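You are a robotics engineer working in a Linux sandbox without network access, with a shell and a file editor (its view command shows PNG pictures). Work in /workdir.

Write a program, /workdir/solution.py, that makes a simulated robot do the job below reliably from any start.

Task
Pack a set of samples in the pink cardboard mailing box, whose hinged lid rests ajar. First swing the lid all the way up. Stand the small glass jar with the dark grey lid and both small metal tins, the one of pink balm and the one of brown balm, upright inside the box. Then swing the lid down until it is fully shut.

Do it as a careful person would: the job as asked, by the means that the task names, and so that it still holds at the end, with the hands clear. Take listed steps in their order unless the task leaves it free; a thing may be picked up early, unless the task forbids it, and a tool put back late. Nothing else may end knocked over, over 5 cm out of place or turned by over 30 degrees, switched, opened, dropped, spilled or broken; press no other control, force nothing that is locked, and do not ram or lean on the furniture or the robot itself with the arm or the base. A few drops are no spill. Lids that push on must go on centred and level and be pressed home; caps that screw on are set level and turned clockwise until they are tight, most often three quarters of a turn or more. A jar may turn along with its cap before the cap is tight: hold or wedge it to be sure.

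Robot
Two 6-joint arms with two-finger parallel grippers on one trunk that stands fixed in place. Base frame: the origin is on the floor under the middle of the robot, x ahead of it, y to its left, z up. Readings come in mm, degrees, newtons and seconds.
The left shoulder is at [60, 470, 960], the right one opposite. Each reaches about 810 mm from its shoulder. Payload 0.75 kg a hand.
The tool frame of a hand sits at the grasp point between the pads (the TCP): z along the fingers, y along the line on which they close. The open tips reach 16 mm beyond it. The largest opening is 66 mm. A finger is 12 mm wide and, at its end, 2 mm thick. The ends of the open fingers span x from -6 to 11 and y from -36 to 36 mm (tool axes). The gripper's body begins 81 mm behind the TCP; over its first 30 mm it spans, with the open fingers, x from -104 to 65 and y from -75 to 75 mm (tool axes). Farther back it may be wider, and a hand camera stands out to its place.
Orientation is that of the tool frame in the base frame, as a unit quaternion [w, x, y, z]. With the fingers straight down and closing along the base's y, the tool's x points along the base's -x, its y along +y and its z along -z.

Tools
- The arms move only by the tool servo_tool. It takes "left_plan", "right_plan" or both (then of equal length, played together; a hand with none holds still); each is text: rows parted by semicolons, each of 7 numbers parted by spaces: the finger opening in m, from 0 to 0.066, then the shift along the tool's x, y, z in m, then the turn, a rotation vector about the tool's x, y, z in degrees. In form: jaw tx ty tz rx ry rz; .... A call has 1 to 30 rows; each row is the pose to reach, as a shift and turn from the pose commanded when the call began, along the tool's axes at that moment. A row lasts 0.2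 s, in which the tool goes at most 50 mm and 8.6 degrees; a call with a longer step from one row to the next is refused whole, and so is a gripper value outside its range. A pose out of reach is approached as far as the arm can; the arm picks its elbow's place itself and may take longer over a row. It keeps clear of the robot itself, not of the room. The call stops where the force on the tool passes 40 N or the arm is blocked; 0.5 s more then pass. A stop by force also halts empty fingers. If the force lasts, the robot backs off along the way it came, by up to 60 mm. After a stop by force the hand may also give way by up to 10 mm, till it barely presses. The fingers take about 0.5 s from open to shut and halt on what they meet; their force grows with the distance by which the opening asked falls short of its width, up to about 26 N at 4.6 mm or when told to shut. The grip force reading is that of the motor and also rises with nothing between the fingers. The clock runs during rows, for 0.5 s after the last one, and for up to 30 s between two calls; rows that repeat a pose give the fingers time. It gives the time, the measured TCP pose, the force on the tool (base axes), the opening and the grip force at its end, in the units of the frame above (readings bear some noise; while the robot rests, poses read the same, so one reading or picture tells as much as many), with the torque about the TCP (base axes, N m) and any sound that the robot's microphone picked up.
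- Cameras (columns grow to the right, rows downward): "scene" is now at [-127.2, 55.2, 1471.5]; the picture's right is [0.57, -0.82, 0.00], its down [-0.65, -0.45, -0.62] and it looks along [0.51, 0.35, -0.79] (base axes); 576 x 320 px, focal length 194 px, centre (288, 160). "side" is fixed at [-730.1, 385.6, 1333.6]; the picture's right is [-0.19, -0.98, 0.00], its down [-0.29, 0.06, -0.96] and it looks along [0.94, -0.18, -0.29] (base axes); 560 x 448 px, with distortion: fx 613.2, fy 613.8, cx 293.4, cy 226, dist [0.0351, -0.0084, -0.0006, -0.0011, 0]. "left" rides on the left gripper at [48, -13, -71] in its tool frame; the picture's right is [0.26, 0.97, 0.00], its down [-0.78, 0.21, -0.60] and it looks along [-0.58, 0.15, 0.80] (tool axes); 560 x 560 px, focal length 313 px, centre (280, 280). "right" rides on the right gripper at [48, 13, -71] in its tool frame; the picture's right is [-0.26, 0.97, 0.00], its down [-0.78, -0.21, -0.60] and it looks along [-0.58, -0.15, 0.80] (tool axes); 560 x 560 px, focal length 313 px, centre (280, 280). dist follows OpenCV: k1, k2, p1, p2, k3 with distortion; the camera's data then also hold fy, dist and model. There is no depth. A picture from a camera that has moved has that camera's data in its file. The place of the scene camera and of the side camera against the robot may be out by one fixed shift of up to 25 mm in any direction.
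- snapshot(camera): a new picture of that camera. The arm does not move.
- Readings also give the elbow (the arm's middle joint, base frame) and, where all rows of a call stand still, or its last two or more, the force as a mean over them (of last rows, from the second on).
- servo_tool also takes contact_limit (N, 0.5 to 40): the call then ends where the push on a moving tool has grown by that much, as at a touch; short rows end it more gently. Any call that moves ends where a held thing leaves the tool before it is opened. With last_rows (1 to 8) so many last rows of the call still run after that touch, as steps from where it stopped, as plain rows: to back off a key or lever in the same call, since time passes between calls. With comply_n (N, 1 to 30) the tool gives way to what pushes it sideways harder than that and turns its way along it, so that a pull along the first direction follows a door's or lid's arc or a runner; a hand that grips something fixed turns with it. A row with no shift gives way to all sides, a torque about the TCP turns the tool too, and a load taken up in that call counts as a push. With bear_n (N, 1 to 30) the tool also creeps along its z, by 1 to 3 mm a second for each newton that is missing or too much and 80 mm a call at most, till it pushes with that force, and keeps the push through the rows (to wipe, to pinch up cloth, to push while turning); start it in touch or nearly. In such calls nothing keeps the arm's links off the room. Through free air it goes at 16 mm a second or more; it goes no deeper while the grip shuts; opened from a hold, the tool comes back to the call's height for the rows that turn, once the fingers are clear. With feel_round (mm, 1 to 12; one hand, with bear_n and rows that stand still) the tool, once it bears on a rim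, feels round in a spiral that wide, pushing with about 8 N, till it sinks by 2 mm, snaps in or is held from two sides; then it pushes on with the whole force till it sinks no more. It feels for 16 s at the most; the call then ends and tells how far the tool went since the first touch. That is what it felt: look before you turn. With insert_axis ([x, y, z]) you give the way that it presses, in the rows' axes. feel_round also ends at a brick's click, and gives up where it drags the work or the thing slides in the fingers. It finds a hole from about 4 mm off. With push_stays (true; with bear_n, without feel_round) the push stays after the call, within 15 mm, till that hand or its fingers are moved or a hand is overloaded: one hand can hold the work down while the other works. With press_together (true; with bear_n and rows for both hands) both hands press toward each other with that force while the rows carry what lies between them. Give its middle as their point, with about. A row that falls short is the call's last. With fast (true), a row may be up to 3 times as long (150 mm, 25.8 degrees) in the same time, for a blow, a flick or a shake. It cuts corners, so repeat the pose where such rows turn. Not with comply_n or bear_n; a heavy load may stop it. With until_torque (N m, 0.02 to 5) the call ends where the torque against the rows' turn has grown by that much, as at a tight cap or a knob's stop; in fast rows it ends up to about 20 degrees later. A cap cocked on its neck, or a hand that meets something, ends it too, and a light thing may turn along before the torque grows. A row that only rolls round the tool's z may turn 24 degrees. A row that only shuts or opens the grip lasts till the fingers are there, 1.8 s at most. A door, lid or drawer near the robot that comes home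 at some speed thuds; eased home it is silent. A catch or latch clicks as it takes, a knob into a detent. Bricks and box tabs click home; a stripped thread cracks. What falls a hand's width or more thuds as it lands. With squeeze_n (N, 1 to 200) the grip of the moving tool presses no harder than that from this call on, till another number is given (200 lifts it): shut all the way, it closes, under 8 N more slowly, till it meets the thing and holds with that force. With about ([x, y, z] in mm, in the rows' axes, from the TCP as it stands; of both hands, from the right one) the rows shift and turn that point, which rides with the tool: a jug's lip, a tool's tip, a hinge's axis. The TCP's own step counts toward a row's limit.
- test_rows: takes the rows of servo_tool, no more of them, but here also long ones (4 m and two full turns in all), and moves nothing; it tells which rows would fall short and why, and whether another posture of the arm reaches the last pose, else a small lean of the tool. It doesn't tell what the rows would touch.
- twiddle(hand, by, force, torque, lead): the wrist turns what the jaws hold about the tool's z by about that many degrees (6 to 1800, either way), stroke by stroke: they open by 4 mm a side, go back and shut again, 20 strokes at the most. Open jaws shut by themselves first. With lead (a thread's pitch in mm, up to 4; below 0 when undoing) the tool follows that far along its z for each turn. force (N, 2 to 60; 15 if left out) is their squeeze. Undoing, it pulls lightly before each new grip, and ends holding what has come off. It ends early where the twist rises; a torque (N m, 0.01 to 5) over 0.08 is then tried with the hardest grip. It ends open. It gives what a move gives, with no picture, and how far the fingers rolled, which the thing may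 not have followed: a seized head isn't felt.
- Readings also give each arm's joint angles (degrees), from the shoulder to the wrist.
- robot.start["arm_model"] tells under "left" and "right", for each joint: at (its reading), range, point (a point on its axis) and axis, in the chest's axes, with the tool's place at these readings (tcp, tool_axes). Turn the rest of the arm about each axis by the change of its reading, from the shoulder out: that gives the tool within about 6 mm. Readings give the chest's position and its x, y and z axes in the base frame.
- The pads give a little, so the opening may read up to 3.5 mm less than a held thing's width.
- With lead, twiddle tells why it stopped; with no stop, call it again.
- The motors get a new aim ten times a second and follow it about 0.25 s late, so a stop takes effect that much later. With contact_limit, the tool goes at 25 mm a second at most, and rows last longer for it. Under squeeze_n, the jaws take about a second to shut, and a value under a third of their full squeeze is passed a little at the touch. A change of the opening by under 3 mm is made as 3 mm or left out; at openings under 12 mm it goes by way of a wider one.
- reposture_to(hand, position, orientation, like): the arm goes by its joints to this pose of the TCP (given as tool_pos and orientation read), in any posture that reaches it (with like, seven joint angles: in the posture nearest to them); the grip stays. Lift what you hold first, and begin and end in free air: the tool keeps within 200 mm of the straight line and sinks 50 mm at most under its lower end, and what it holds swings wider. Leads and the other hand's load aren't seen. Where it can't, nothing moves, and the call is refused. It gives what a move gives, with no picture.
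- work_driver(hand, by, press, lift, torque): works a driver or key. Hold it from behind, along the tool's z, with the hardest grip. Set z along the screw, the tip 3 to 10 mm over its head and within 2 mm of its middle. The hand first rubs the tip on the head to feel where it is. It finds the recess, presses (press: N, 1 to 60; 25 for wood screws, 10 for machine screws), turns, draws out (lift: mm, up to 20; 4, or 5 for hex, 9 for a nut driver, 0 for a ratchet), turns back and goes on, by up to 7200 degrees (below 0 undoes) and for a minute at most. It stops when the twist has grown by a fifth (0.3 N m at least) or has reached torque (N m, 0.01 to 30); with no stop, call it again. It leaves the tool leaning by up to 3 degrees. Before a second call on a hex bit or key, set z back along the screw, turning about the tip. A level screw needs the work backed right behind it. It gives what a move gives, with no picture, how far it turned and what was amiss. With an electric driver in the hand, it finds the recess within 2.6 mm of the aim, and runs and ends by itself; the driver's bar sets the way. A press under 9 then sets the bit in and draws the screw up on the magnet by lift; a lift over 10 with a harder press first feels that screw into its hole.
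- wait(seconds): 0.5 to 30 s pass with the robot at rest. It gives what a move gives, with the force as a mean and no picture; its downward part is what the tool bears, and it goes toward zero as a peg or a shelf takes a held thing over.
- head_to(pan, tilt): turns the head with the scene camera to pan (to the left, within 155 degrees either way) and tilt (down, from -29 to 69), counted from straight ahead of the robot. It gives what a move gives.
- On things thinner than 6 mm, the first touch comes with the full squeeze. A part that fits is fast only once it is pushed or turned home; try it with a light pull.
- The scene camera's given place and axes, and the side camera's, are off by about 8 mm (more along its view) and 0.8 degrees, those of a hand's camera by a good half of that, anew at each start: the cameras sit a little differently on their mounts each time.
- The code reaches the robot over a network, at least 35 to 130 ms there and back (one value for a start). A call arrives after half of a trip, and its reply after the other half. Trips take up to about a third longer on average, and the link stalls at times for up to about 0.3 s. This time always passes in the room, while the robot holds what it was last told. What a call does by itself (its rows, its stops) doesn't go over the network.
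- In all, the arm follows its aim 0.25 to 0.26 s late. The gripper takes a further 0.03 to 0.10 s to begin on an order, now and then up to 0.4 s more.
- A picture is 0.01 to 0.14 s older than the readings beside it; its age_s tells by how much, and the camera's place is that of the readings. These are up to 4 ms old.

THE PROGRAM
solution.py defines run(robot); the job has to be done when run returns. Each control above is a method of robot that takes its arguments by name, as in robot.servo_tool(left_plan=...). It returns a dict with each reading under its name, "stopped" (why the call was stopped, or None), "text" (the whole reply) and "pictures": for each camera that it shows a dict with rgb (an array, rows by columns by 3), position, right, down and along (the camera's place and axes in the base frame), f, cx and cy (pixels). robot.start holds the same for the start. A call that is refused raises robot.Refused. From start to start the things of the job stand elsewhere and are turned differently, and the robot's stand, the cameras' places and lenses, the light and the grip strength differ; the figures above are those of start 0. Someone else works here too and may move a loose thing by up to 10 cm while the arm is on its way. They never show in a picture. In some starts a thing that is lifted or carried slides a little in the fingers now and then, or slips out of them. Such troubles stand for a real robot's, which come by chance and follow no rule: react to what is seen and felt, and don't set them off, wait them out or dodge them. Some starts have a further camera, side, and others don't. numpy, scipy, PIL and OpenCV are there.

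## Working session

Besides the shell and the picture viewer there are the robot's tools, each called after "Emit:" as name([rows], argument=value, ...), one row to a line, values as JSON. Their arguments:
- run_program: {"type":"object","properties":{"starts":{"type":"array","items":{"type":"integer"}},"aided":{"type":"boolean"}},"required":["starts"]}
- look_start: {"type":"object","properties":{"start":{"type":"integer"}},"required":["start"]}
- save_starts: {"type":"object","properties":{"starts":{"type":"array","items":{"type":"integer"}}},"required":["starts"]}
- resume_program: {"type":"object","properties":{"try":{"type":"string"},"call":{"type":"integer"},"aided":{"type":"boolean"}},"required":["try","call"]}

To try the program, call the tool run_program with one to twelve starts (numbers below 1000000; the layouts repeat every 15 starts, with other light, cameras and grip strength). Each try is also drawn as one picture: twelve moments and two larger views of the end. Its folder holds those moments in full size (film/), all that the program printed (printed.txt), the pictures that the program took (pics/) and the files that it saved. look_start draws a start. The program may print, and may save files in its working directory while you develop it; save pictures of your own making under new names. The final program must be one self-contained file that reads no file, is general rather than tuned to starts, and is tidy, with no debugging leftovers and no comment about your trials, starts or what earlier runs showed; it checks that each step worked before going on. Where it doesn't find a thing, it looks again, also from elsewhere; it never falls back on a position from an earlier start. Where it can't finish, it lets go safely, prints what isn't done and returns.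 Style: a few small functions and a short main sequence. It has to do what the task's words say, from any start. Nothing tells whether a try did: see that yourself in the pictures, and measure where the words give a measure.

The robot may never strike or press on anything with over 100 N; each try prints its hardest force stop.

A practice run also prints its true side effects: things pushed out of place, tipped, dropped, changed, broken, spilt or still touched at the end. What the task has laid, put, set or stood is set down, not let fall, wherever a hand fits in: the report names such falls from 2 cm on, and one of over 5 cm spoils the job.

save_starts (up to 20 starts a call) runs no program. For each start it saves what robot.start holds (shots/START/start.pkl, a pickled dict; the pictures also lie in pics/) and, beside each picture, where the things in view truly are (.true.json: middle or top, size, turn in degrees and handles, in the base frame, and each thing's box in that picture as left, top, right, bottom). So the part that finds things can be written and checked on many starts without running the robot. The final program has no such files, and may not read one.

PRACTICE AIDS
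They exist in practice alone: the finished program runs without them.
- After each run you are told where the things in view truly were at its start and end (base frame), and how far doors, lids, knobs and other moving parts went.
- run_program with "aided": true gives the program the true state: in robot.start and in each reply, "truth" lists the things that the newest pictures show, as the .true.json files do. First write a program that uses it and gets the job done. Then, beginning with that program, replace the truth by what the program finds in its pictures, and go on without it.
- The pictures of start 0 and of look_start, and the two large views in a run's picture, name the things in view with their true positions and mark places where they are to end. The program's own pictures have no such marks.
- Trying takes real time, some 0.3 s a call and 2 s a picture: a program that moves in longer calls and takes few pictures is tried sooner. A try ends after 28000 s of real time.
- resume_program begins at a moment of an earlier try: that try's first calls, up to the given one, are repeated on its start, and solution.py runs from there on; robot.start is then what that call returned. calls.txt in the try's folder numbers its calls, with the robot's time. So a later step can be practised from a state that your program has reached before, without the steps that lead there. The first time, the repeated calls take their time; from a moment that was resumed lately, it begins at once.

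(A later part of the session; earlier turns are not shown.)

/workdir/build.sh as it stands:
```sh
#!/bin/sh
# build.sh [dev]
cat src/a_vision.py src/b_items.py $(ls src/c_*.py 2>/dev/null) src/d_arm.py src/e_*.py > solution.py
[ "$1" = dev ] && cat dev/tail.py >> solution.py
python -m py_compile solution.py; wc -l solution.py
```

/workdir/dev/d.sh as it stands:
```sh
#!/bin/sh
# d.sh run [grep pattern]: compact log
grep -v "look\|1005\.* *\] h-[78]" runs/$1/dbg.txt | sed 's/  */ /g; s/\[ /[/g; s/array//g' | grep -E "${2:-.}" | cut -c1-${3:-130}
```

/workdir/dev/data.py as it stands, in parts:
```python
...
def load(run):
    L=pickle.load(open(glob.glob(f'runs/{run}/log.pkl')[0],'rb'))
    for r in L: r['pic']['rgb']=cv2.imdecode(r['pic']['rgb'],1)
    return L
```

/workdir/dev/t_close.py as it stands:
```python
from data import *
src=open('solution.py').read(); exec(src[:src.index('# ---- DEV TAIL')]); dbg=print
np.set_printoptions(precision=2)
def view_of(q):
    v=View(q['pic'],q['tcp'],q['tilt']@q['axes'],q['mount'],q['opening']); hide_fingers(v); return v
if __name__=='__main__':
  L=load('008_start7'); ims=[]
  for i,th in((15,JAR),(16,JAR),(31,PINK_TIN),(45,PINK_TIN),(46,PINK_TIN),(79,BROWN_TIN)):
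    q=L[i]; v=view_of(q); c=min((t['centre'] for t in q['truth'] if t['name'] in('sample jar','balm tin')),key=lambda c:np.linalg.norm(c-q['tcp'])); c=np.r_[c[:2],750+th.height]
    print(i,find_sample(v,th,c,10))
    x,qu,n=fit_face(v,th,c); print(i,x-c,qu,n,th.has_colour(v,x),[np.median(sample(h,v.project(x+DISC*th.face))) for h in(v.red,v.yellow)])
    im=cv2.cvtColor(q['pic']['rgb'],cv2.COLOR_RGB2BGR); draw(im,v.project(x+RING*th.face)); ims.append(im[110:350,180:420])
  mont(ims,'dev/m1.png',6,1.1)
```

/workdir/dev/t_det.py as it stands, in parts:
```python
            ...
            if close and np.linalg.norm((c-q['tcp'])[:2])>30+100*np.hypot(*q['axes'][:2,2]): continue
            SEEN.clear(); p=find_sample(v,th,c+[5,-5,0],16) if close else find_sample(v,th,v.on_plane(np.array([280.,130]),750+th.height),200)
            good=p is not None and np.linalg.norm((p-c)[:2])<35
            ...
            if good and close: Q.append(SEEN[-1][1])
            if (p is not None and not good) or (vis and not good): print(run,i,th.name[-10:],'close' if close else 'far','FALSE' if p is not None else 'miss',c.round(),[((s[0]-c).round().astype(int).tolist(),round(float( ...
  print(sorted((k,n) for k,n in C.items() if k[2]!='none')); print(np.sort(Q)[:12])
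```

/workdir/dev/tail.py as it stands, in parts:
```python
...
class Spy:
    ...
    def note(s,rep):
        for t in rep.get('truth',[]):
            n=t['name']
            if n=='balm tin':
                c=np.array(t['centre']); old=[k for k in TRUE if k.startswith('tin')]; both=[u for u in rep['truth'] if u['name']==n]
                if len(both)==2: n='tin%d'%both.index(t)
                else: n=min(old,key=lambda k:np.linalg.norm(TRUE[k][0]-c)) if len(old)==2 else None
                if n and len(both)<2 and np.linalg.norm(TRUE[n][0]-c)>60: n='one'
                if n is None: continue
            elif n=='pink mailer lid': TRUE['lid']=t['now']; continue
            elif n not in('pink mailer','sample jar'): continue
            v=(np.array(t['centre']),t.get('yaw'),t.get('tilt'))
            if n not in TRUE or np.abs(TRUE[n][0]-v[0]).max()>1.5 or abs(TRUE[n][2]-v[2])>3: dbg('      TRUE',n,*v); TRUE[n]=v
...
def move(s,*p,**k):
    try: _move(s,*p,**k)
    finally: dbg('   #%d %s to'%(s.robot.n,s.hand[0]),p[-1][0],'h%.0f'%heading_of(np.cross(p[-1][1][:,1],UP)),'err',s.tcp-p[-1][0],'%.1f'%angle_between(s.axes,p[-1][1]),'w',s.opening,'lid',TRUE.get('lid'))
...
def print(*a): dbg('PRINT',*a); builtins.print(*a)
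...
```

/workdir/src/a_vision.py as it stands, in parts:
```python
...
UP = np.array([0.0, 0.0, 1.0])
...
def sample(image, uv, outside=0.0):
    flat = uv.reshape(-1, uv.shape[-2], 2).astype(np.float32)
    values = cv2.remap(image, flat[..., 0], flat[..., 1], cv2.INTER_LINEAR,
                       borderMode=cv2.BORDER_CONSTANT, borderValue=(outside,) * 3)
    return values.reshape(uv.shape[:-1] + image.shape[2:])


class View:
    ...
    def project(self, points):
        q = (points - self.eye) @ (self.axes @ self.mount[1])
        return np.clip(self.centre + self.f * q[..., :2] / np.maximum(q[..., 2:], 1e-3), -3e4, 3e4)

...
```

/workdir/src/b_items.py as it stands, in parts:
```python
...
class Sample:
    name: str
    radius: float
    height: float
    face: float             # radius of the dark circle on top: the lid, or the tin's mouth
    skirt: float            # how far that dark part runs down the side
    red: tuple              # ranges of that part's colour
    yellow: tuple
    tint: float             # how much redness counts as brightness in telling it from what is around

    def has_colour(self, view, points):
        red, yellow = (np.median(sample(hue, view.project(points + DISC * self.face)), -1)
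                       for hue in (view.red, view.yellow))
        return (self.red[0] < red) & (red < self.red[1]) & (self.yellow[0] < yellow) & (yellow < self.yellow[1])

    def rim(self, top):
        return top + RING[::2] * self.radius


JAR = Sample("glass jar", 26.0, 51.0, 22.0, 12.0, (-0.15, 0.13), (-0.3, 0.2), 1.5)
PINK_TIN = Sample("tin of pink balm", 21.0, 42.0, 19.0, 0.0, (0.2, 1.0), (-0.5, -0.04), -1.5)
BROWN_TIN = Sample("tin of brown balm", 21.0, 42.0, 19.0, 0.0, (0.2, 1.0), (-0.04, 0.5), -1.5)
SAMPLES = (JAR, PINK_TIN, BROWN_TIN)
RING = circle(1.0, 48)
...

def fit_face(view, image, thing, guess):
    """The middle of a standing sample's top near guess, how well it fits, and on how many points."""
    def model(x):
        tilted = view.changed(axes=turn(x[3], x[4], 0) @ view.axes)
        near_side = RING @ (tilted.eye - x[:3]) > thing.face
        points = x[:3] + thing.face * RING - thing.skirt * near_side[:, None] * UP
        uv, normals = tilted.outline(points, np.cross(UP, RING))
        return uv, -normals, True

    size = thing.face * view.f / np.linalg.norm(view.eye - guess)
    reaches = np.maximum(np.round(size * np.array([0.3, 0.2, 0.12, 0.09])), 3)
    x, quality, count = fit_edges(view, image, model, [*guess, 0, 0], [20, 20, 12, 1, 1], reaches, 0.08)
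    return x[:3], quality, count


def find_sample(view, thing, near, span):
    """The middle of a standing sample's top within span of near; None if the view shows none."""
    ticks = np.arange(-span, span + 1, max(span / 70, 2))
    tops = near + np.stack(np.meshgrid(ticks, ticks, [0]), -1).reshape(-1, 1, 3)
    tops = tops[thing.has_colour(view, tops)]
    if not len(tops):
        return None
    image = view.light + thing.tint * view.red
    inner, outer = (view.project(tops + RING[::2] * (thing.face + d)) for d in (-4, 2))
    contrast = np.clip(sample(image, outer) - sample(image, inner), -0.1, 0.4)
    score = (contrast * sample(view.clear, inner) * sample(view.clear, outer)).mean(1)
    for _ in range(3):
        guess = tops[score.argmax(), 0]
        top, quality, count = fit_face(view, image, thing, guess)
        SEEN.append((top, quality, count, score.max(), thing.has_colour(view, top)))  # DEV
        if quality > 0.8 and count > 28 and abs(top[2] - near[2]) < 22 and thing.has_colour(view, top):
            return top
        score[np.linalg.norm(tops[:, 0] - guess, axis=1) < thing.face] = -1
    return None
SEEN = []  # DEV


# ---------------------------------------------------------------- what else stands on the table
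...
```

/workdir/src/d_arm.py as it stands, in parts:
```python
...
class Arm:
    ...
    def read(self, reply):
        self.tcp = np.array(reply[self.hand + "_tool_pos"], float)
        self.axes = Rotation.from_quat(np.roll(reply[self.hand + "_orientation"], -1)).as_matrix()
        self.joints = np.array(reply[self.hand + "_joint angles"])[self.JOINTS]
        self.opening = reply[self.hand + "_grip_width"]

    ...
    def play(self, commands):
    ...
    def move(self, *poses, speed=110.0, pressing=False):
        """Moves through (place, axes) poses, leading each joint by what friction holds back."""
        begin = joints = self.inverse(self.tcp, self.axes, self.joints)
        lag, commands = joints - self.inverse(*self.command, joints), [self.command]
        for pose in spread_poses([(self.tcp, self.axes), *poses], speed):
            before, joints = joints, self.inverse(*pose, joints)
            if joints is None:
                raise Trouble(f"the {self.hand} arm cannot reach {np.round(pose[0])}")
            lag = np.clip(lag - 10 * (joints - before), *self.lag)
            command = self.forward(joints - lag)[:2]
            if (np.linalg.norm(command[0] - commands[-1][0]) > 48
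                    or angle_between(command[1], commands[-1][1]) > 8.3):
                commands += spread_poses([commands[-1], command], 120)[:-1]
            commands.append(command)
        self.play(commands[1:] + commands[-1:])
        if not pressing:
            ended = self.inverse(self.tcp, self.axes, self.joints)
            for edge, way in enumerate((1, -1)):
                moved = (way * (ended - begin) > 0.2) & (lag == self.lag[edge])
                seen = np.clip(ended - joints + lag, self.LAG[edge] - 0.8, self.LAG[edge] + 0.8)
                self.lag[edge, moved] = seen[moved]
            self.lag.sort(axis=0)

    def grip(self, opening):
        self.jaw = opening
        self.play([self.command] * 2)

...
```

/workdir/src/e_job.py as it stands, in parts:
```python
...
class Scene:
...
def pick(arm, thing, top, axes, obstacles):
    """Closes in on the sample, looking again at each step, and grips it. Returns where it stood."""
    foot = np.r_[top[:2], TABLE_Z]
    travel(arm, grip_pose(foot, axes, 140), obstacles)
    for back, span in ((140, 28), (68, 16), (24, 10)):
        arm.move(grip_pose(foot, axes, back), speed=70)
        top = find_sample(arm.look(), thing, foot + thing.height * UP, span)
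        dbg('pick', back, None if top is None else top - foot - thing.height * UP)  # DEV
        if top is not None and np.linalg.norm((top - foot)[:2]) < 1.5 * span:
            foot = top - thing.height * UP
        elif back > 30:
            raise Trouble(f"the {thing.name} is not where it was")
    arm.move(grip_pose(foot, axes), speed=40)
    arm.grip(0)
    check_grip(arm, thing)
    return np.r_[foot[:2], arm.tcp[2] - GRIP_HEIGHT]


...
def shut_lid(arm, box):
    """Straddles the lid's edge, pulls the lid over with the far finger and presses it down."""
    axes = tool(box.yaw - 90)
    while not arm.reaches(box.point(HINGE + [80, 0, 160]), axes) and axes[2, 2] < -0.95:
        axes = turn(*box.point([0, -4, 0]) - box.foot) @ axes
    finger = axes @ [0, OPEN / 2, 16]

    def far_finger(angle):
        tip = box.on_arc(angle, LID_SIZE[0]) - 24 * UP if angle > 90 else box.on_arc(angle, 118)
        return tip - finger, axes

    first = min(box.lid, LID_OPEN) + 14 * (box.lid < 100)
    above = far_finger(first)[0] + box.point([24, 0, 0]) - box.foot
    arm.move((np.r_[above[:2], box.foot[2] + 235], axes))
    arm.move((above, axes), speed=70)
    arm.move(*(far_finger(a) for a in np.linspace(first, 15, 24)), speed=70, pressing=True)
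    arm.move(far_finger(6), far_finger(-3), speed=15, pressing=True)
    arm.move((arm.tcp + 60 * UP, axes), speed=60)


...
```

View /workdir/dev/m1.png

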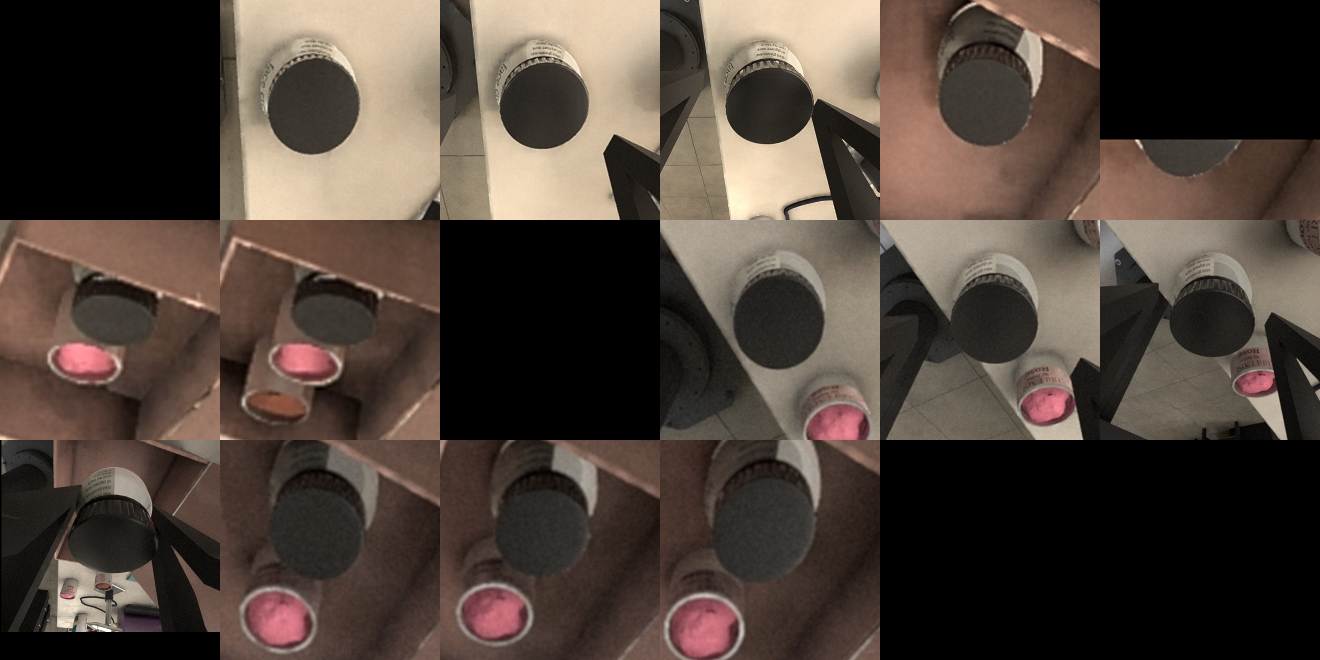

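```bash
cd /workdir && python - <<'E'
import re
p='src/b_items.py'; s=open(p).read()
s=s.replace('''    skirt: float            # how far that dark part runs down the side
    red: tuple              # ranges of that part's colour
    yellow: tuple
    tint: float             # how much redness counts as brightness in telling it from what is around
''','''    red: tuple              # ranges of that circle's colour
    yellow: tuple
    looks: tuple            # how it stands out: weights of light and red, and how far it runs down the side
''')
s=s.replace('''JAR = Sample("glass jar", 26.0, 51.0, 22.0, 12.0, (-0.15, 0.13), (-0.3, 0.2), 1.5)
PINK_TIN = Sample("tin of pink balm", 21.0, 42.0, 19.0, 0.0, (0.2, 1.0), (-0.5, -0.04), -1.5)
BROWN_TIN = Sample("tin of brown balm", 21.0, 42.0, 19.0, 0.0, (0.2, 1.0), (-0.04, 0.5), -1.5)''',
'''JAR = Sample("glass jar", 26.0, 51.0, 22.0, (-0.15, 0.13), (-0.3, 0.2), ((1, 1.5, 12), (0, 2, 0)))
PINK_TIN = Sample("tin of pink balm", 21.0, 42.0, 19.0, (0.2, 1.0), (-0.5, -0.04), ((1, -1.5, 0),))
BROWN_TIN = Sample("tin of brown balm", 21.0, 42.0, 19.0, (0.2, 1.0), (-0.04, 0.5), ((1, -1.5, 0),))''')
s=s.replace("def fit_face(view, image, thing, guess):","def fit_face(view, image, thing, skirt, guess):").replace("thing.skirt * near_side","skirt * near_side")
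old=s[s.index("    image = view.light + thing.tint"):s.index("SEEN = []  # DEV")]
new='''    inner, outer = (view.project(tops + RING[::2] * (thing.face + d)) for d in (-4, 2))
    for light, red, skirt in thing.looks:
        image = light * view.light + red * view.red
        contrast = np.clip(sample(image, outer) - sample(image, inner), -0.1, 0.4)
        score = (contrast * sample(view.clear, inner) * sample(view.clear, outer)).mean(1)
        for _ in range(3):
            guess = tops[score.argmax(), 0]
            top, quality, count = fit_face(view, image, thing, skirt, guess)
            SEEN.append((top, quality, count, score.max(), thing.has_colour(view, top)))  # DEV
            if quality > least and count > 28 and abs(top[2] - near[2]) < 22 and thing.has_colour(view, top):
                return top
            score[np.linalg.norm(tops[:, 0] - guess, axis=1) < thing.face] = -1
    return None
'''
s=s.replace(old,new).replace("def find_sample(view, thing, near, span):","def find_sample(view, thing, near, span, least=0.8):")
open(p,'w').write(s)
p='src/e_job.py'; s=open(p).read()
s=s.replace("foot + thing.height * UP, span)","foot + thing.height * UP, span, least=0.65)")
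open(p,'w').write(s)
p='dev/t_det.py'; s=open(p).read()
s=s.replace("c+[5,-5,0],16)","c+[5,-5,0],16,0.65)").replace("SEEN[:1]","SEEN[::3]")
open(p,'w').write(s)
E
./build.sh dev && python dev/t_det.py 008_start7 008_start1 007_start2 007_start3 | cut -c1-220; dev/d.sh 008_start7 'err' 120 | awk -F'err' '{split($2,a,/[][ ]+/); if (a[2]^2+a[3]^2+a[4]^2>30) print}' | head -40
```

```text
908 solution.py
008_start7 8  pink balm far miss [ 369. -122.  792.] [([201, 44, 8], 0.69, 48, 0.17, True)]
008_start7 23  pink balm far miss [ 369. -122.  792.] [([205, 34, 3], 0.67, 48, 0.17, True)]
008_start7 60  pink balm far miss [401. 322. 795.] [([92, 287, -5], 0.67, 48, 0.34, False)]
008_start7 65 brown balm far miss [471. 109. 792.] [([-121, 128, 1], 0.33, 48, 0.19, False)]
008_start7 93  pink balm far miss [401. 321. 795.] [([63, 230, 3], 0.35, 48, 0.34, True)]
008_start7 94 brown balm far miss [400. 264. 795.] [([93, 339, -4], 0.48, 48, 0.38, True)]
008_start1 4  pink balm far miss [411.  35. 792.] [([-5, 18, -6], 0.44, 48, 0.17, False)]
008_start1 18  pink balm far miss [411.  35. 792.] [([-7, 22, -1], 0.31, 48, 0.19, True)]
008_start1 42  pink balm far miss [443. 324. 795.] [([100, 278, -21], 0.69, 48, 0.35, False)]
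007_start2 2 glass jar far FALSE [410. 110. 801.] [([-19, 30, -8], 0.95, 37, 0.26, True)]
007_start2 13 brown balm far miss [427. 170. 792.] [([-1, 18, -5], 1.0, 25, 0.22, True)]
007_start2 14 glass jar far miss [410. 110. 801.] [([171, -145, -8], 0.6, 48, 0.25, True), ([-30, -42, -1], 0.12, 48, 0.08, True)]
007_start3 7 glass jar far FALSE [310. 110. 801.] [([-20, 36, -3], 1.0, 31, 0.21, True)]
007_start3 7 brown balm far miss [310. 182. 792.] [([-19, 17, -7], 0.79, 33, 0.27, True)]
007_start3 12 brown balm far miss [310. 182. 792.] [([-2, 17, -9], 1.0, 27, 0.25, True)]
[((' pink balm', 'close', 'hit'), 9), ((' pink balm', 'far', 'MISS'), 7), ((' pink balm', 'far', 'hit'), 71), (('brown balm', 'close', 'hit'), 6), (('brown balm', 'far', 'MISS'), 5), (('brown balm', 'far', 'hit'), 90), (
[0.75 0.9  0.92 0.94 0.98 0.98 1.   1.   1.   1.   1.   1.  ]
 #35 l to [346.8 108.7 916. ] h-104 err [-0.3 0.2 -5.7] 0.6 w 65.8 lid 130.0
 #49 l to [396.1 382.3 766.5] h-89 err [1.2 -0.9 9.9] 0.6 w 49.3 lid 130.0
 #85 l to [369.1 -123.4 855.1] h-89 err [-1.8 3. -20.5] 1.5 w 40.6 lid 130.0
 #90 l to [356.3 109.2 771.1] h-89 err [3.2 -3.2 8.6] 1.1 w 40.7 lid 130.0
 #131 l to [397.4 321.8 768.4] h-89 err [1.7 -1.2 6.8] 0.8 w 39.8 lid 130.0
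 #194 l to [442.5 126.9 911.7] h-59 err [1.1 1. -6.9] 0.6 w 65.8 lid 130.0
 #195 l to [442.5 126.9 911.7] h-59 err [-1.8 0.2 -7.2] 1.0 w 65.8 lid 130.0
 #203 l to [471. 107.4 868.5] h-59 err [-0.5 -0.3 -11.1] 1.4 w 40.8 lid 130.0
 #208 l to [398.3 265.4 768.5] h-89 err [2.7 -1.1 7.1] 1.0 w 40.7 lid 130.0
 #274 l to [312.5 327.6 821.3] h-89 err [2.8 -0.9 7.3] 1.0 w 64.0 lid -0.0
```

```bash
cd /workdir && python - <<'E'
p='src/d_arm.py'; s=open(p).read()
s=s.replace('''            self.lag.sort(axis=0)
''','''            self.lag.sort(axis=0)
            sag = poses[-1][0][2] - self.tcp[2]
            if sag > 4:
                self.play([(self.command[0] + min(sag, 25) * UP, self.command[1])] * 2)
''')
open(p,'w').write(s)
p='src/e_job.py'; s=open(p).read()
s=s.replace('''np.linspace(first, 15, 24)), speed=70, pressing=True)
    arm.move(far_finger(6), far_finger(-3), speed=15, pressing=True)''','''np.linspace(first, 9, 24)), speed=70, pressing=True)
    arm.move(far_finger(-3), speed=5, pressing=True)''')
open(p,'w').write(s)
p='dev/tail.py'; s=open(p).read()
s=s.replace("            elif n not in('pink mailer','sample jar'): continue\n","            elif 'centre' not in t or sum(u['name']==n for u in rep['truth'])>1: continue\n")
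s=s.replace("v=(np.array(t['centre']),t.get('yaw'),t.get('tilt'))","v=(np.array(t['centre']),t.get('yaw'),t.get('tilt') or 0)")
open(p,'w').write(s)
E
./build.sh dev; python - <<'E'
import pickle
L=pickle.load(open('/workdir/runs/008_start7/log.pkl','rb'))
names={}
for q in L:
    for t in q['truth']: names[t['name']]=t
for n,t in names.items(): print(str(t)[:230])
E
```

```text
911 solution.py
{'name': 'pink mailer lid', 'centre': [396.0, 329.0, 812.0], 'handles': [[329.0, 329.0, 812.0]], 'moves': 'turns', 'axis': [0.0, 1.0, 0.0], 'pivot': [467.0, 329.0, 812.0], 'now': -0.0, 'shut_open': [0.0, 130.0]}
{'name': 'sample jar', 'centre': [400.0, 380.0, 777.0], 'size': [52.0, 52.0, 48.0], 'yaw': -75.0, 'tilt': 0, 'foot_top_z': [753.0, 801.0]}
{'name': 'pink mailer inside', 'top': [402.0, 329.0, 753.0], 'size': [178.0, 118.0], 'yaw': -90.0}
{'name': 'balm tin', 'centre': [401.0, 264.0, 774.0], 'size': [42.0, 42.0, 42.0], 'yaw': 54.0, 'tilt': 0, 'foot_top_z': [753.0, 795.0]}
{'name': 'glass cleaner spray trigger', 'centre': [430.0, -253.0, 975.0], 'handles': [[430.0, -247.0, 970.0]], 'moves': 'turns', 'axis': [-1.0, 0.0, 0.0], 'pivot': [430.0, -258.0, 998.0], 'now': -0.0, 'shut_open': [0.0, 20.0]}
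{'name': 'glass cleaner spray', 'centre': [430.0, -290.0, 885.0], 'size': [111.0, 58.0, 270.0], 'yaw': -90.0, 'tilt': 0, 'foot_top_z': [750.0, 1020.0]}
{'name': 'card reader', 'centre': [480.0, -460.0, 761.0], 'size': [64.0, 124.0, 22.0], 'yaw': -78.0, 'tilt': 0, 'foot_top_z': [750.0, 772.0]}
{'name': 'pink mailer', 'centre': [402.0, 329.0, 780.0], 'size': [190.0, 130.0, 60.0], 'yaw': -90.0, 'tilt': 0, 'foot_top_z': [750.0, 810.0]}
{'name': 'eye shadow palette lid', 'centre': [556.0, 546.0, 805.0], 'handles': [[568.0, 547.0, 847.0]], 'moves': 'turns', 'axis': [-0.1, 0.99, 0.0], 'pivot': [542.0, 544.0, 762.0], 'now': 105.0, 'shut_open': [0.0, 125.0]}
{'name': 'eye shadow palette', 'centre': [500.0, 540.0, 756.0], 'size': [140.0, 85.0, 11.0], 'yaw': -84.0, 'tilt': 0, 'foot_top_z': [750.0, 761.0]}
{'name': 'lip gloss', 'centre': [480.0, 770.0, 802.0], 'size': [19.0, 19.0, 105.0], 'yaw': -90.0, 'tilt': 0, 'foot_top_z': [750.0, 855.0]}
{'name': 'bulb mirror', 'centre': [740.0, 470.0, 985.0], 'size': [440.0, 130.0, 470.0], 'yaw': -90.0, 'tilt': 0, 'foot_top_z': [750.0, 1220.0]}
{'name': 'lid', 'centre': [400.0, 380.0, 798.0], 'size': [44.0, 44.0, 12.0], 'yaw': -75.0, 'tilt': 0, 'foot_top_z': [792.0, 804.0]}
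{'name': 'microfibre cloth', 'centre': [585.0, 167.0, 753.0], 'corners': [[659.0, 238.0, 754.0], [512.0, 246.0, 754.0], [508.0, 99.0, 753.0], [655.0, 91.0, 755.0]], 'top_z': 756.0, 'own_corners': [[512.0, 246.0, 754.0], [508.0, 99
{'name': 'airbrush air slider', 'centre': [504.0, 17.0, 864.0], 'handles': [[504.0, 17.0, 866.0]], 'moves': 'slides', 'axis': [-0.5, -0.87, 0.0], 'now': 0.0, 'shut_open': [0.0, 18.0]}
{'name': 'airbrush', 'centre': [471.0, 25.0, 814.0], 'size': [22.0, 120.0, 116.0], 'yaw': -120.0, 'tilt': 0, 'foot_top_z': [756.0, 872.0], 'handles': [[480.0, 20.0, 818.0]]}
{'name': 'airbrush holder', 'centre': [480.0, 20.0, 767.0], 'size': [70.0, 70.0, 34.0], 'yaw': -120.0, 'tilt': 0, 'foot_top_z': [750.0, 784.0]}
{'name': 'air hose', 'centre': [471.0, -89.0, 763.0], 'corners': [[545.0, -150.0, 800.0], [489.0, 11.0, 792.0], [405.0, -74.0, 753.0], [426.0, -137.0, 753.0]], 'top_z': 800.0}
{'name': 'airbrush compressor power switch', 'centre': [596.0, -111.0, 898.0], 'handles': [[595.0, -111.0, 898.0]], 'moves': 'slides', 'axis': [0.0, -1.0, 0.0], 'now': 0.0, 'shut_open': [0.0, 18.0]}
{'name': 'airbrush compressor vent valve', 'centre': [643.0, -150.0, 939.0], 'handles': [[643.0, -150.0, 942.0]], 'moves': 'turns', 'axis': [0.0, 0.0, -1.0], 'pivot': [643.0, -150.0, 925.0], 'now': 0.0, 'shut_open': [0.0, 90.0]}
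{'name': 'spray test board', 'centre': [698.0, 10.0, 816.0], 'size': [90.0, 2.0, 120.0], 'yaw': -90.0, 'tilt': 2, 'foot_top_z': [756.0, 876.0]}
{'name': 'airbrush compressor', 'centre': [670.0, -150.0, 840.0], 'size': [150.0, 240.0, 180.0], 'yaw': -90.0, 'tilt': 0, 'foot_top_z': [750.0, 930.0]}
{'name': 'mirror table blushers drawer', 'centre': [493.0, -250.0, 587.0], 'handles': [[322.0, -250.0, 595.0]], 'moves': 'slides', 'axis': [-1.0, 0.0, 0.0], 'now': 0.0, 'shut_open': [0.0, 330.0]}
{'name': 'Rose lipstick', 'centre': [530.0, 905.0, 792.0], 'size': [21.0, 21.0, 76.0], 'yaw': -90.0, 'tilt': 0, 'foot_top_z': [754.0, 830.0]}
{'name': 'Nude lipstick', 'centre': [580.0, 905.0, 792.0], 'size': [21.0, 21.0, 76.0], 'yaw': -90.0, 'tilt': 0, 'foot_top_z': [754.0, 830.0]}
{'name': 'slotted board holder', 'centre': [700.0, 10.0, 761.0], 'size': [60.0, 50.0, 22.0], 'yaw': -90.0, 'tilt': 0, 'foot_top_z': [750.0, 772.0]}
```

Emit:
run_program(starts=[0,2,3,4,5,6,8,9,11,12,13,14], aided=true)

```text
start 0: the program crashed; ended at 0 s after 0 calls; force stops 0; side effects: none; picture: runs/009_start0/film.png
truly, at the start (base frame, mm): pink mailer lid middle [403.0, 330.0, 847.0], turned to 29.3 degrees (shut 0.0, open 130.0); sample jar middle [360.0, 110.0, 774.0], turned -90.0 degrees; pink mailer inside top [400.0, 330.0, 753.0], turned -90.0 degrees; balm tin middle [368.0, -82.0, 771.0], turned 149.0 degrees; balm tin middle [365.0, 191.0, 771.0], turned -1.0 degrees; lid middle [360.0, 110.0, 795.0], turned -90.0 degrees; airbrush air slider middle [504.0, 17.0, 864.0], slid to 0.0 (shut 0.0, open 18.0); airbrush middle [471.0, 25.0, 814.0], turned -120.0 degrees; glass cleaner spray trigger middle [430.0, -253.0, 975.0], turned to -0.0 degrees (shut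 0.0, open 20.0); airbrush holder middle [480.0, 20.0, 767.0], turned -120.0 degrees; air hose middle [471.0, -89.0, 763.0]; airbrush compressor power switch middle [596.0, -111.0, 898.0], slid to 0.0 (shut 0.0, open 18.0); glass cleaner spray middle [430.0, -290.0, 885.0], turned -90.0 degrees; airbrush compressor vent valve middle [643.0, -150.0, 939.0], turned to 0.0 degrees (shut 0.0, open 90.0); pink mailer middle [400.0, 330.0, 780.0], turned -90.0 degrees; microfibre cloth middle [585.0, 167.0, 753.0], its own corners [[512.0, 246.0, 754.0], [508.0, 99.0, 753.0], [655.0, 91.0, 755.0], [659.0, 238.0, 754.0]], 100% lying open
truly, at the end (base frame, mm): pink mailer lid middle [403.0, 330.0, 847.0], turned to 29.3 degrees (shut 0.0, open 130.0); sample jar middle [360.0, 110.0, 774.0], turned -90.0 degrees; pink mailer inside top [400.0, 330.0, 753.0], turned -90.0 degrees; balm tin middle [368.0, -82.0, 771.0], turned 149.0 degrees; balm tin middle [365.0, 191.0, 771.0], turned -1.0 degrees; lid middle [360.0, 110.0, 795.0], turned -90.0 degrees; airbrush air slider middle [504.0, 17.0, 864.0], slid to 0.0 (shut 0.0, open 18.0); airbrush middle [471.0, 25.0, 814.0], turned -120.0 degrees; glass cleaner spray trigger middle [430.0, -253.0, 975.0], turned to -0.0 degrees (shut 0.0, open 20.0); airbrush holder middle [480.0, 20.0, 767.0], turned -120.0 degrees; air hose middle [471.0, -89.0, 763.0]; airbrush compressor power switch middle [596.0, -111.0, 898.0], slid to 0.0 (shut 0.0, open 18.0); glass cleaner spray middle [430.0, -290.0, 885.0], turned -90.0 degrees; airbrush compressor vent valve middle [643.0, -150.0, 939.0], turned to 0.0 degrees (shut 0.0, open 90.0); pink mailer middle [400.0, 330.0, 780.0], turned -90.0 degrees; microfibre cloth middle [585.0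, 167.0, 753.0], its own corners [[512.0, 246.0, 754.0], [508.0, 99.0, 753.0], [655.0, 91.0, 755.0], [659.0, 238.0, 754.0]], 100% lying open
truly, parts that move: pink mailer lid turns from 0 (shut) to 130 (open) degrees: 29.3 at the start, 29.3 to 29.3 on the way, 29.3 at the end; airbrush air slider slides from 0 (shut) to 18 (open) mm: 0 at the start, 0 to 0 on the way, 0 at the end; glass cleaner spray trigger turns from 0 (shut) to 20 (open) degrees: -0 at the start, -0 to -0 on the way, -0 at the end; airbrush compressor power switch slides from 0 (shut) to 18 (open) mm: 0 at the start, 0 to 0 on the way, 0 at the end; airbrush compressor vent valve turns from 0 (shut) to 90 (open) degrees: 0 at the start, 0 to 0 on the way, 0 at the end
Traceback (most recent call last):
  File "solution.py", line 909, in run
    try: _run(Spy(robot))
              ~~~^^^^^^^
  File "solution.py", line 877, in __init__
    def __init__(s,r): s.r=r; s.start=r.start; s.Refused=r.Refused; s.n=0; s.seen={}; s.note(r.start)
                                                                                      ~~~~~~^^^^^^^^^
  File "solution.py", line 890, in note
    if n not in TRUE or np.abs(TRUE[n][0]-v[0]).max()>1.5 or abs(TRUE[n][2]-v[2])>3: dbg('      TRUE',n,*v); TRUE[n]=v
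                               ~~~~~~~^^^
TypeError: 'float' object is not subscriptable

start 2: the program crashed; ended at 0 s after 0 calls; force stops 0; side effects: none; picture: runs/009_start2/film.png
truly, at the start (base frame, mm): pink mailer lid middle [453.0, 330.0, 847.0], turned to 29.3 degrees (shut 0.0, open 130.0); sample jar middle [410.0, 110.0, 774.0], turned -90.0 degrees; pink mailer inside top [450.0, 330.0, 753.0], turned -90.0 degrees; balm tin middle [392.0, -5.0, 771.0], turned 64.0 degrees; balm tin middle [427.0, 170.0, 771.0], turned 92.0 degrees; lid middle [410.0, 110.0, 795.0], turned -90.0 degrees; airbrush air slider middle [554.0, 17.0, 864.0], slid to 0.0 (shut 0.0, open 18.0); airbrush middle [521.0, 25.0, 814.0], turned -120.0 degrees; glass cleaner spray trigger middle [480.0, -253.0, 975.0], turned to -0.0 degrees (shut 0.0, open 20.0); airbrush holder middle [530.0, 20.0, 767.0], turned -120.0 degrees; air hose middle [521.0, -89.0, 763.0]; airbrush compressor power switch middle [646.0, -111.0, 898.0], slid to 0.0 (shut 0.0, open 18.0); glass cleaner spray middle [480.0, -290.0, 885.0], turned -90.0 degrees; pink mailer middle [450.0, 330.0, 780.0], turned -90.0 degrees
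truly, at the end (base frame, mm): pink mailer lid middle [453.0, 330.0, 847.0], turned to 29.3 degrees (shut 0.0, open 130.0); sample jar middle [410.0, 110.0, 774.0], turned -90.0 degrees; pink mailer inside top [450.0, 330.0, 753.0], turned -90.0 degrees; balm tin middle [392.0, -5.0, 771.0], turned 64.0 degrees; balm tin middle [427.0, 170.0, 771.0], turned 92.0 degrees; lid middle [410.0, 110.0, 795.0], turned -90.0 degrees; airbrush air slider middle [554.0, 17.0, 864.0], slid to 0.0 (shut 0.0, open 18.0); airbrush middle [521.0, 25.0, 814.0], turned -120.0 degrees; glass cleaner spray trigger middle [480.0, -253.0, 975.0], turned to -0.0 degrees (shut 0.0, open 20.0); airbrush holder middle [530.0, 20.0, 767.0], turned -120.0 degrees; air hose middle [521.0, -89.0, 763.0]; airbrush compressor power switch middle [646.0, -111.0, 898.0], slid to 0.0 (shut 0.0, open 18.0); glass cleaner spray middle [480.0, -290.0, 885.0], turned -90.0 degrees; pink mailer middle [450.0, 330.0, 780.0], turned -90.0 degrees
truly, parts that move: pink mailer lid turns from 0 (shut) to 130 (open) degrees: 29.3 at the start, 29.3 to 29.3 on the way, 29.3 at the end; airbrush air slider slides from 0 (shut) to 18 (open) mm: 0 at the start, 0 to 0 on the way, 0 at the end; glass cleaner spray trigger turns from 0 (shut) to 20 (open) degrees: -0 at the start, -0 to -0 on the way, -0 at the end; airbrush compressor power switch slides from 0 (shut) to 18 (open) mm: 0 at the start, 0 to 0 on the way, 0 at the end
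Traceback (most recent call last):
  File "solution.py", line 909, in run
    try: _run(Spy(robot))
              ~~~^^^^^^^
  File "solution.py", line 877, in __init__
    def __init__(s,r): s.r=r; s.start=r.start; s.Refused=r.Refused; s.n=0; s.seen={}; s.note(r.start)
                                                                                      ~~~~~~^^^^^^^^^
  File "solution.py", line 890, in note
    if n not in TRUE or np.abs(TRUE[n][0]-v[0]).max()>1.5 or abs(TRUE[n][2]-v[2])>3: dbg('      TRUE',n,*v); TRUE[n]=v
                               ~~~~~~~^^^
TypeError: 'float' object is not subscriptable

start 3: the program crashed; ended at 14 s after 6 calls; force stops 0; side effects: none; picture: runs/009_start3/film.png
truly, at the start (base frame, mm): pink mailer lid middle [353.0, 330.0, 847.0], turned to 29.3 degrees (shut 0.0, open 130.0); sample jar middle [310.0, 110.0, 774.0], turned -90.0 degrees; pink mailer inside top [350.0, 330.0, 753.0], turned -90.0 degrees; balm tin middle [303.0, -160.0, 771.0], turned -17.0 degrees; balm tin middle [310.0, 182.0, 771.0], turned 83.0 degrees; glass cleaner spray trigger middle [380.0, -253.0, 975.0], turned to -0.0 degrees (shut 0.0, open 20.0); glass cleaner spray middle [380.0, -290.0, 885.0], turned -90.0 degrees; card reader middle [430.0, -460.0, 761.0], turned -78.0 degrees; eye shadow palette lid middle [506.0, 546.0, 805.0], turned to 105.0 degrees (shut 0.0, open 125.0); pink mailer middle [350.0, 330.0, 780.0], turned -90.0 degrees; eye shadow palette middle [450.0, 540.0, 756.0], turned -84.0 degrees; airbrush compressor vent valve middle [593.0, -150.0, 939.0], turned to 0.0 degrees (shut 0.0, open 90.0); card reader charger middle [680.0, -450.0, 768.0], turned -90.0 degrees; lip gloss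 middle [430.0, 690.0, 802.0], turned -90.0 degrees; lip gloss middle [400.0, 730.0, 802.0], turned -90.0 degrees; airbrush compressor power switch middle [546.0, -111.0, 898.0], slid to 0.0 (shut 0.0, open 18.0)
truly, at the end (base frame, mm): pink mailer lid middle [353.0, 330.0, 847.0], turned to 29.3 degrees (shut 0.0, open 130.0); sample jar middle [310.0, 110.0, 774.0], turned -90.0 degrees; pink mailer inside top [350.0, 330.0, 753.0], turned -90.0 degrees; balm tin middle [303.0, -160.0, 771.0], turned -17.0 degrees; balm tin middle [310.0, 182.0, 771.0], turned 83.0 degrees; pink mailer middle [350.0, 330.0, 780.0], turned -90.0 degrees; lid middle [310.0, 110.0, 795.0], turned -90.0 degrees; glass cleaner spray trigger middle [380.0, -253.0, 975.0], turned to -0.0 degrees (shut 0.0, open 20.0); eye shadow palette middle [450.0, 540.0, 756.0], turned -84.0 degrees; glass cleaner spray middle [380.0, -290.0, 885.0], turned -90.0 degrees; eye shadow palette lid middle [506.0, 546.0, 805.0], turned to 105.0 degrees (shut 0.0, open 125.0); card reader middle [430.0, -460.0, 761.0], turned -78.0 degrees; microfibre cloth middle [535.0, 167.0, 753.0], its own corners [[462.0, 246.0, 754.0], [458.0, 99.0, 753.0], [605.0, 91.0, 755.0], [609.0, 238.0, 754.0]], 100% lying open; airbrush middle [421.0, 25.0, 814.0], turned -120.0 degrees; lip gloss middle [430.0, 690.0, 802.0], turned -90.0 degrees; airbrush holder middle [430.0, 20.0, 767.0], turned -120.0 degrees
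truly, parts that move: pink mailer lid turns from 0 (shut) to 130 (open) degrees: 29.3 at the start, 29.3 to 29.3 on the way, 29.3 at the end; glass cleaner spray trigger turns from 0 (shut) to 20 (open) degrees: -0 at the start, -0 to -0 on the way, -0 at the end; eye shadow palette lid turns from 0 (shut) to 125 (open) degrees: 105 at the start, 105 to 105 on the way, 105 at the end; airbrush compressor vent valve turns from 0 (shut) to 90 (open) degrees: 0 at the start, 0 to 0 on the way, 0 at the end; airbrush compressor power switch slides from 0 (shut) to 18 (open) mm: 0 at the start, 0 to 0 on the way, 0 at the end; bulb mirror power switch slides from 0 (shut) to 18 (open) mm: 0 at the start, 0 to 0 on the way, 0 at the end
Traceback (most recent call last):
  File "solution.py", line 909, in run
    try: _run(Spy(robot))
         ~~~~^^^^^^^^^^^^
  File "solution.py", line 863, in run
    box = swing_lid(arm, box, open_lid, LID_OPEN)
  File "solution.py", line 844, in swing_lid
    swing(arm, box)
    ~~~~~^^^^^^^^^^
  File "solution.py", line 814, in open_lid
    arm.move(fingertips(max(below, 40), 240), fingertips(below, 175))
    ~~~~~~~~^^^^^^^^^^^^^^^^^^^^^^^^^^^^^^^^^^^^^^^^^^^^^^^^^^^^^^^^^
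  File "solution.py", line 899, in move
    try: _move(s,*p,**k)
         ~~~~~^^^^^^^^^^
  File "solution.py", line 528, in move
    self.play(commands[1:] + commands[-1:])
    ~~~~~~~~~^^^^^^^^^^^^^^^^^^^^^^^^^^^^^^
  File "solution.py", line 507, in play
    reply = self.robot.servo_tool(**{self.hand + "_plan": plan})
  File "solution.py", line 893, in call
    rep=getattr(s.r,name)(**k); s.n+=1; s.note(rep)
                                        ~~~~~~^^^^^
  File "solution.py", line 890, in note
    if n not in TRUE or np.abs(TRUE[n][0]-v[0]).max()>1.5 or abs(TRUE[n][2]-v[2])>3: dbg('      TRUE',n,*v); TRUE[n]=v
                               ~~~~~~~^^^
TypeError: 'float' object is not subscriptable

start 4: the program crashed; ended at 0 s after 0 calls; force stops 0; side effects: none; picture: runs/009_start4/film.png
truly, at the start (base frame, mm): pink mailer lid middle [353.0, 380.0, 847.0], turned to 29.3 degrees (shut 0.0, open 130.0); sample jar middle [310.0, 160.0, 774.0], turned -90.0 degrees; pink mailer inside top [350.0, 380.0, 753.0], turned -90.0 degrees; balm tin middle [310.0, 20.0, 771.0], turned -90.0 degrees; balm tin middle [292.0, 231.0, 771.0], turned 128.0 degrees; glass cleaner spray trigger middle [380.0, -203.0, 975.0], turned to -0.0 degrees (shut 0.0, open 20.0); card reader middle [430.0, -410.0, 761.0], turned -78.0 degrees; glass cleaner spray middle [380.0, -240.0, 885.0], turned -90.0 degrees; pink mailer middle [350.0, 380.0, 780.0], turned -90.0 degrees; card reader charger middle [680.0, -400.0, 768.0], turned -90.0 degrees; eye shadow palette lid middle [506.0, 596.0, 805.0], turned to 105.0 degrees (shut 0.0, open 125.0); lid middle [310.0, 160.0, 795.0], turned -90.0 degrees; eye shadow palette middle [450.0, 590.0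, 756.0], turned -84.0 degrees; airbrush compressor vent valve middle [593.0, -100.0, 939.0], turned to 0.0 degrees (shut 0.0, open 90.0); bulb mirror middle [690.0, 520.0, 985.0], turned -90.0 degrees
truly, at the end (base frame, mm): pink mailer lid middle [353.0, 380.0, 847.0], turned to 29.3 degrees (shut 0.0, open 130.0); sample jar middle [310.0, 160.0, 774.0], turned -90.0 degrees; pink mailer inside top [350.0, 380.0, 753.0], turned -90.0 degrees; balm tin middle [310.0, 20.0, 771.0], turned -90.0 degrees; balm tin middle [292.0, 231.0, 771.0], turned 128.0 degrees; glass cleaner spray trigger middle [380.0, -203.0, 975.0], turned to -0.0 degrees (shut 0.0, open 20.0); card reader middle [430.0, -410.0, 761.0], turned -78.0 degrees; glass cleaner spray middle [380.0, -240.0, 885.0], turned -90.0 degrees; pink mailer middle [350.0, 380.0, 780.0], turned -90.0 degrees; card reader charger middle [680.0, -400.0, 768.0], turned -90.0 degrees; eye shadow palette lid middle [506.0, 596.0, 805.0], turned to 105.0 degrees (shut 0.0, open 125.0); lid middle [310.0, 160.0, 795.0], turned -90.0 degrees; eye shadow palette middle [450.0, 590.0, 756.0], turned -84.0 degrees; airbrush compressor vent valve middle [593.0, -100.0, 939.0], turned to 0.0 degrees (shut 0.0, open 90.0); bulb mirror middle [690.0, 520.0, 985.0], turned -90.0 degrees
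truly, parts that move: pink mailer lid turns from 0 (shut) to 130 (open) degrees: 29.3 at the start, 29.3 to 29.3 on the way, 29.3 at the end; glass cleaner spray trigger turns from 0 (shut) to 20 (open) degrees: -0 at the start, -0 to -0 on the way, -0 at the end; eye shadow palette lid turns from 0 (shut) to 125 (open) degrees: 105 at the start, 105 to 105 on the way, 105 at the end; airbrush compressor vent valve turns from 0 (shut) to 90 (open) degrees: 0 at the start, 0 to 0 on the way, 0 at the end
Traceback (most recent call last):
  File "solution.py", line 909, in run
    try: _run(Spy(robot))
              ~~~^^^^^^^
  File "solution.py", line 877, in __init__
    def __init__(s,r): s.r=r; s.start=r.start; s.Refused=r.Refused; s.n=0; s.seen={}; s.note(r.start)
                                                                                      ~~~~~~^^^^^^^^^
  File "solution.py", line 890, in note
    if n not in TRUE or np.abs(TRUE[n][0]-v[0]).max()>1.5 or abs(TRUE[n][2]-v[2])>3: dbg('      TRUE',n,*v); TRUE[n]=v
                               ~~~~~~~^^^
TypeError: 'float' object is not subscriptable

start 5: the program crashed; ended at 7 s after 5 calls; force stops 0; side effects: none; picture: runs/009_start5/film.png
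truly, at the start (base frame, mm): pink mailer lid middle [403.0, 330.0, 847.0], turned to 29.3 degrees (shut 0.0, open 130.0); sample jar middle [360.0, 110.0, 774.0], turned -90.0 degrees; pink mailer inside top [400.0, 330.0, 753.0], turned -90.0 degrees; balm tin middle [346.0, -13.0, 771.0], turned 103.0 degrees; balm tin middle [469.0, 188.0, 771.0], turned 164.0 degrees; glass cleaner spray trigger middle [430.0, -253.0, 975.0], turned to -0.0 degrees (shut 0.0, open 20.0); glass cleaner spray middle [430.0, -290.0, 885.0], turned -90.0 degrees; card reader middle [480.0, -460.0, 761.0], turned -78.0 degrees; pink mailer middle [400.0, 330.0, 780.0], turned -90.0 degrees; airbrush compressor vent valve middle [643.0, -150.0, 939.0], turned to 0.0 degrees (shut 0.0, open 90.0); eye shadow palette lid middle [556.0, 546.0, 805.0], turned to 105.0 degrees (shut 0.0, open 125.0); eye shadow palette middle [500.0, 540.0, 756.0], turned -84.0 degrees; card reader charger middle [730.0, -450.0, 768.0], turned -90.0 degrees; airbrush compressor power switch middle [596.0, -111.0, 898.0], slid to 0.0 (shut 0.0, open 18.0); lip gloss middle [480.0, 690.0, 802.0], turned -90.0 degrees
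truly, at the end (base frame, mm): pink mailer lid middle [403.0, 330.0, 847.0], turned to 29.3 degrees (shut 0.0, open 130.0); sample jar middle [360.0, 110.0, 774.0], turned -90.0 degrees; pink mailer inside top [400.0, 330.0, 753.0], turned -90.0 degrees; balm tin middle [346.0, -13.0, 771.0], turned 103.0 degrees; balm tin middle [469.0, 188.0, 771.0], turned 164.0 degrees; eye shadow palette lid middle [556.0, 546.0, 805.0], turned to 105.0 degrees (shut 0.0, open 125.0); pink mailer middle [400.0, 330.0, 780.0], turned -90.0 degrees; eye shadow palette middle [500.0, 540.0, 756.0], turned -84.0 degrees; glass cleaner spray trigger middle [430.0, -253.0, 975.0], turned to -0.0 degrees (shut 0.0, open 20.0); lip gloss middle [480.0, 690.0, 802.0], turned -90.0 degrees; lip gloss middle [450.0, 730.0, 802.0], turned -90.0 degrees; glass cleaner spray middle [430.0, -290.0, 885.0], turned -90.0 degrees; bulb mirror middle [740.0, 470.0, 985.0], turned -90.0 degrees; lip gloss middle [480.0, 770.0, 802.0], turned -90.0 degrees; card reader middle [480.0, -460.0, 761.0], turned -78.0 degrees; lid middle [360.0, 110.0, 795.0], turned -90.0 degrees
truly, parts that move: pink mailer lid turns from 0 (shut) to 130 (open) degrees: 29.3 at the start, 29.3 to 29.3 on the way, 29.3 at the end; glass cleaner spray trigger turns from 0 (shut) to 20 (open) degrees: -0 at the start, -0 to -0 on the way, -0 at the end; airbrush compressor vent valve turns from 0 (shut) to 90 (open) degrees: 0 at the start, 0 to 0 on the way, 0 at the end; eye shadow palette lid turns from 0 (shut) to 125 (open) degrees: 105 at the start, 105 to 105 on the way, 105 at the end; airbrush compressor power switch slides from 0 (shut) to 18 (open) mm: 0 at the start, 0 to 0 on the way, 0 at the end; bulb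 mirror power switch slides from 0 (shut) to 18 (open) mm: 0 at the start, 0 to 0 on the way, 0 at the end
Traceback (most recent call last):
  File "solution.py", line 909, in run
    try: _run(Spy(robot))
         ~~~~^^^^^^^^^^^^
  File "solution.py", line 862, in run
    box, _ = find_box(arm, rough_box(arm.look(), Box(np.r_[arm.tcp[:2], TABLE_Z], 0.0, 0.0)))
             ~~~~~~~~^^^^^^^^^^^^^^^^^^^^^^^^^^^^^^^^^^^^^^^^^^^^^^^^^^^^^^^^^^^^^^^^^^^^^^^^
  File "solution.py", line 665, in find_box
    view = arm.look()
  File "solution.py", line 902, in look
    v=_look(s); rep=s.robot.last; pic=dict(rep['pictures'][s.hand]); pic['rgb']=cv2.imencode('.png',pic['rgb'])[1]
  File "solution.py", line 546, in look
    picture = self.robot.snapshot(camera=self.hand)["pictures"][self.hand]
              ~~~~~~~~~~~~~~~~~~~^^^^^^^^^^^^^^^^^^
  File "solution.py", line 893, in call
    rep=getattr(s.r,name)(**k); s.n+=1; s.note(rep)
                                        ~~~~~~^^^^^
  File "solution.py", line 890, in note
    if n not in TRUE or np.abs(TRUE[n][0]-v[0]).max()>1.5 or abs(TRUE[n][2]-v[2])>3: dbg('      TRUE',n,*v); TRUE[n]=v
                               ~~~~~~~^^^
TypeError: 'float' object is not subscriptable

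start 6: the program crashed; ended at 0 s after 0 calls; force stops 0; side effects: none; picture: runs/009_start6/film.png
truly, at the start (base frame, mm): pink mailer lid middle [403.0, 330.0, 847.0], turned to 29.3 degrees (shut 0.0, open 130.0); sample jar middle [360.0, 110.0, 774.0], turned -90.0 degrees; pink mailer inside top [400.0, 330.0, 753.0], turned -90.0 degrees; balm tin middle [356.0, -103.0, 771.0], turned 154.0 degrees; balm tin middle [448.0, 192.0, 771.0], turned -180.0 degrees; glass cleaner spray trigger middle [430.0, -253.0, 975.0], turned to -0.0 degrees (shut 0.0, open 20.0); glass cleaner spray middle [430.0, -290.0, 885.0], turned -90.0 degrees; card reader middle [480.0, -460.0, 761.0], turned -78.0 degrees; pink mailer middle [400.0, 330.0, 780.0], turned -90.0 degrees; airbrush compressor vent valve middle [643.0, -150.0, 939.0], turned to 0.0 degrees (shut 0.0, open 90.0); card reader charger middle [730.0, -450.0, 768.0], turned -90.0 degrees; airbrush compressor power switch middle [596.0, -111.0, 898.0], slid to 0.0 (shut 0.0, open 18.0); lid middle [360.0, 110.0, 795.0], turned -90.0 degrees
truly, at the end (base frame, mm): pink mailer lid middle [403.0, 330.0, 847.0], turned to 29.3 degrees (shut 0.0, open 130.0); sample jar middle [360.0, 110.0, 774.0], turned -90.0 degrees; pink mailer inside top [400.0, 330.0, 753.0], turned -90.0 degrees; balm tin middle [356.0, -103.0, 771.0], turned 154.0 degrees; balm tin middle [448.0, 192.0, 771.0], turned -180.0 degrees; glass cleaner spray trigger middle [430.0, -253.0, 975.0], turned to -0.0 degrees (shut 0.0, open 20.0); glass cleaner spray middle [430.0, -290.0, 885.0], turned -90.0 degrees; card reader middle [480.0, -460.0, 761.0], turned -78.0 degrees; pink mailer middle [400.0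, 330.0, 780.0], turned -90.0 degrees; airbrush compressor vent valve middle [643.0, -150.0, 939.0], turned to 0.0 degrees (shut 0.0, open 90.0); card reader charger middle [730.0, -450.0, 768.0], turned -90.0 degrees; airbrush compressor power switch middle [596.0, -111.0, 898.0], slid to 0.0 (shut 0.0, open 18.0); lid middle [360.0, 110.0, 795.0], turned -90.0 degrees
truly, parts that move: pink mailer lid turns from 0 (shut) to 130 (open) degrees: 29.3 at the start, 29.3 to 29.3 on the way, 29.3 at the end; glass cleaner spray trigger turns from 0 (shut) to 20 (open) degrees: -0 at the start, -0 to -0 on the way, -0 at the end; airbrush compressor vent valve turns from 0 (shut) to 90 (open) degrees: 0 at the start, 0 to 0 on the way, 0 at the end; airbrush compressor power switch slides from 0 (shut) to 18 (open) mm: 0 at the start, 0 to 0 on the way, 0 at the end
Traceback (most recent call last):
  File "solution.py", line 909, in run
    try: _run(Spy(robot))
              ~~~^^^^^^^
  File "solution.py", line 877, in __init__
    def __init__(s,r): s.r=r; s.start=r.start; s.Refused=r.Refused; s.n=0; s.seen={}; s.note(r.start)
                                                                                      ~~~~~~^^^^^^^^^
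  File "solution.py", line 890, in note
    if n not in TRUE or np.abs(TRUE[n][0]-v[0]).max()>1.5 or abs(TRUE[n][2]-v[2])>3: dbg('      TRUE',n,*v); TRUE[n]=v
                               ~~~~~~~^^^
TypeError: 'float' object is not subscriptable

start 8: the program crashed; ended at 0 s after 0 calls; force stops 0; side effects: none; picture: runs/009_start8/film.png
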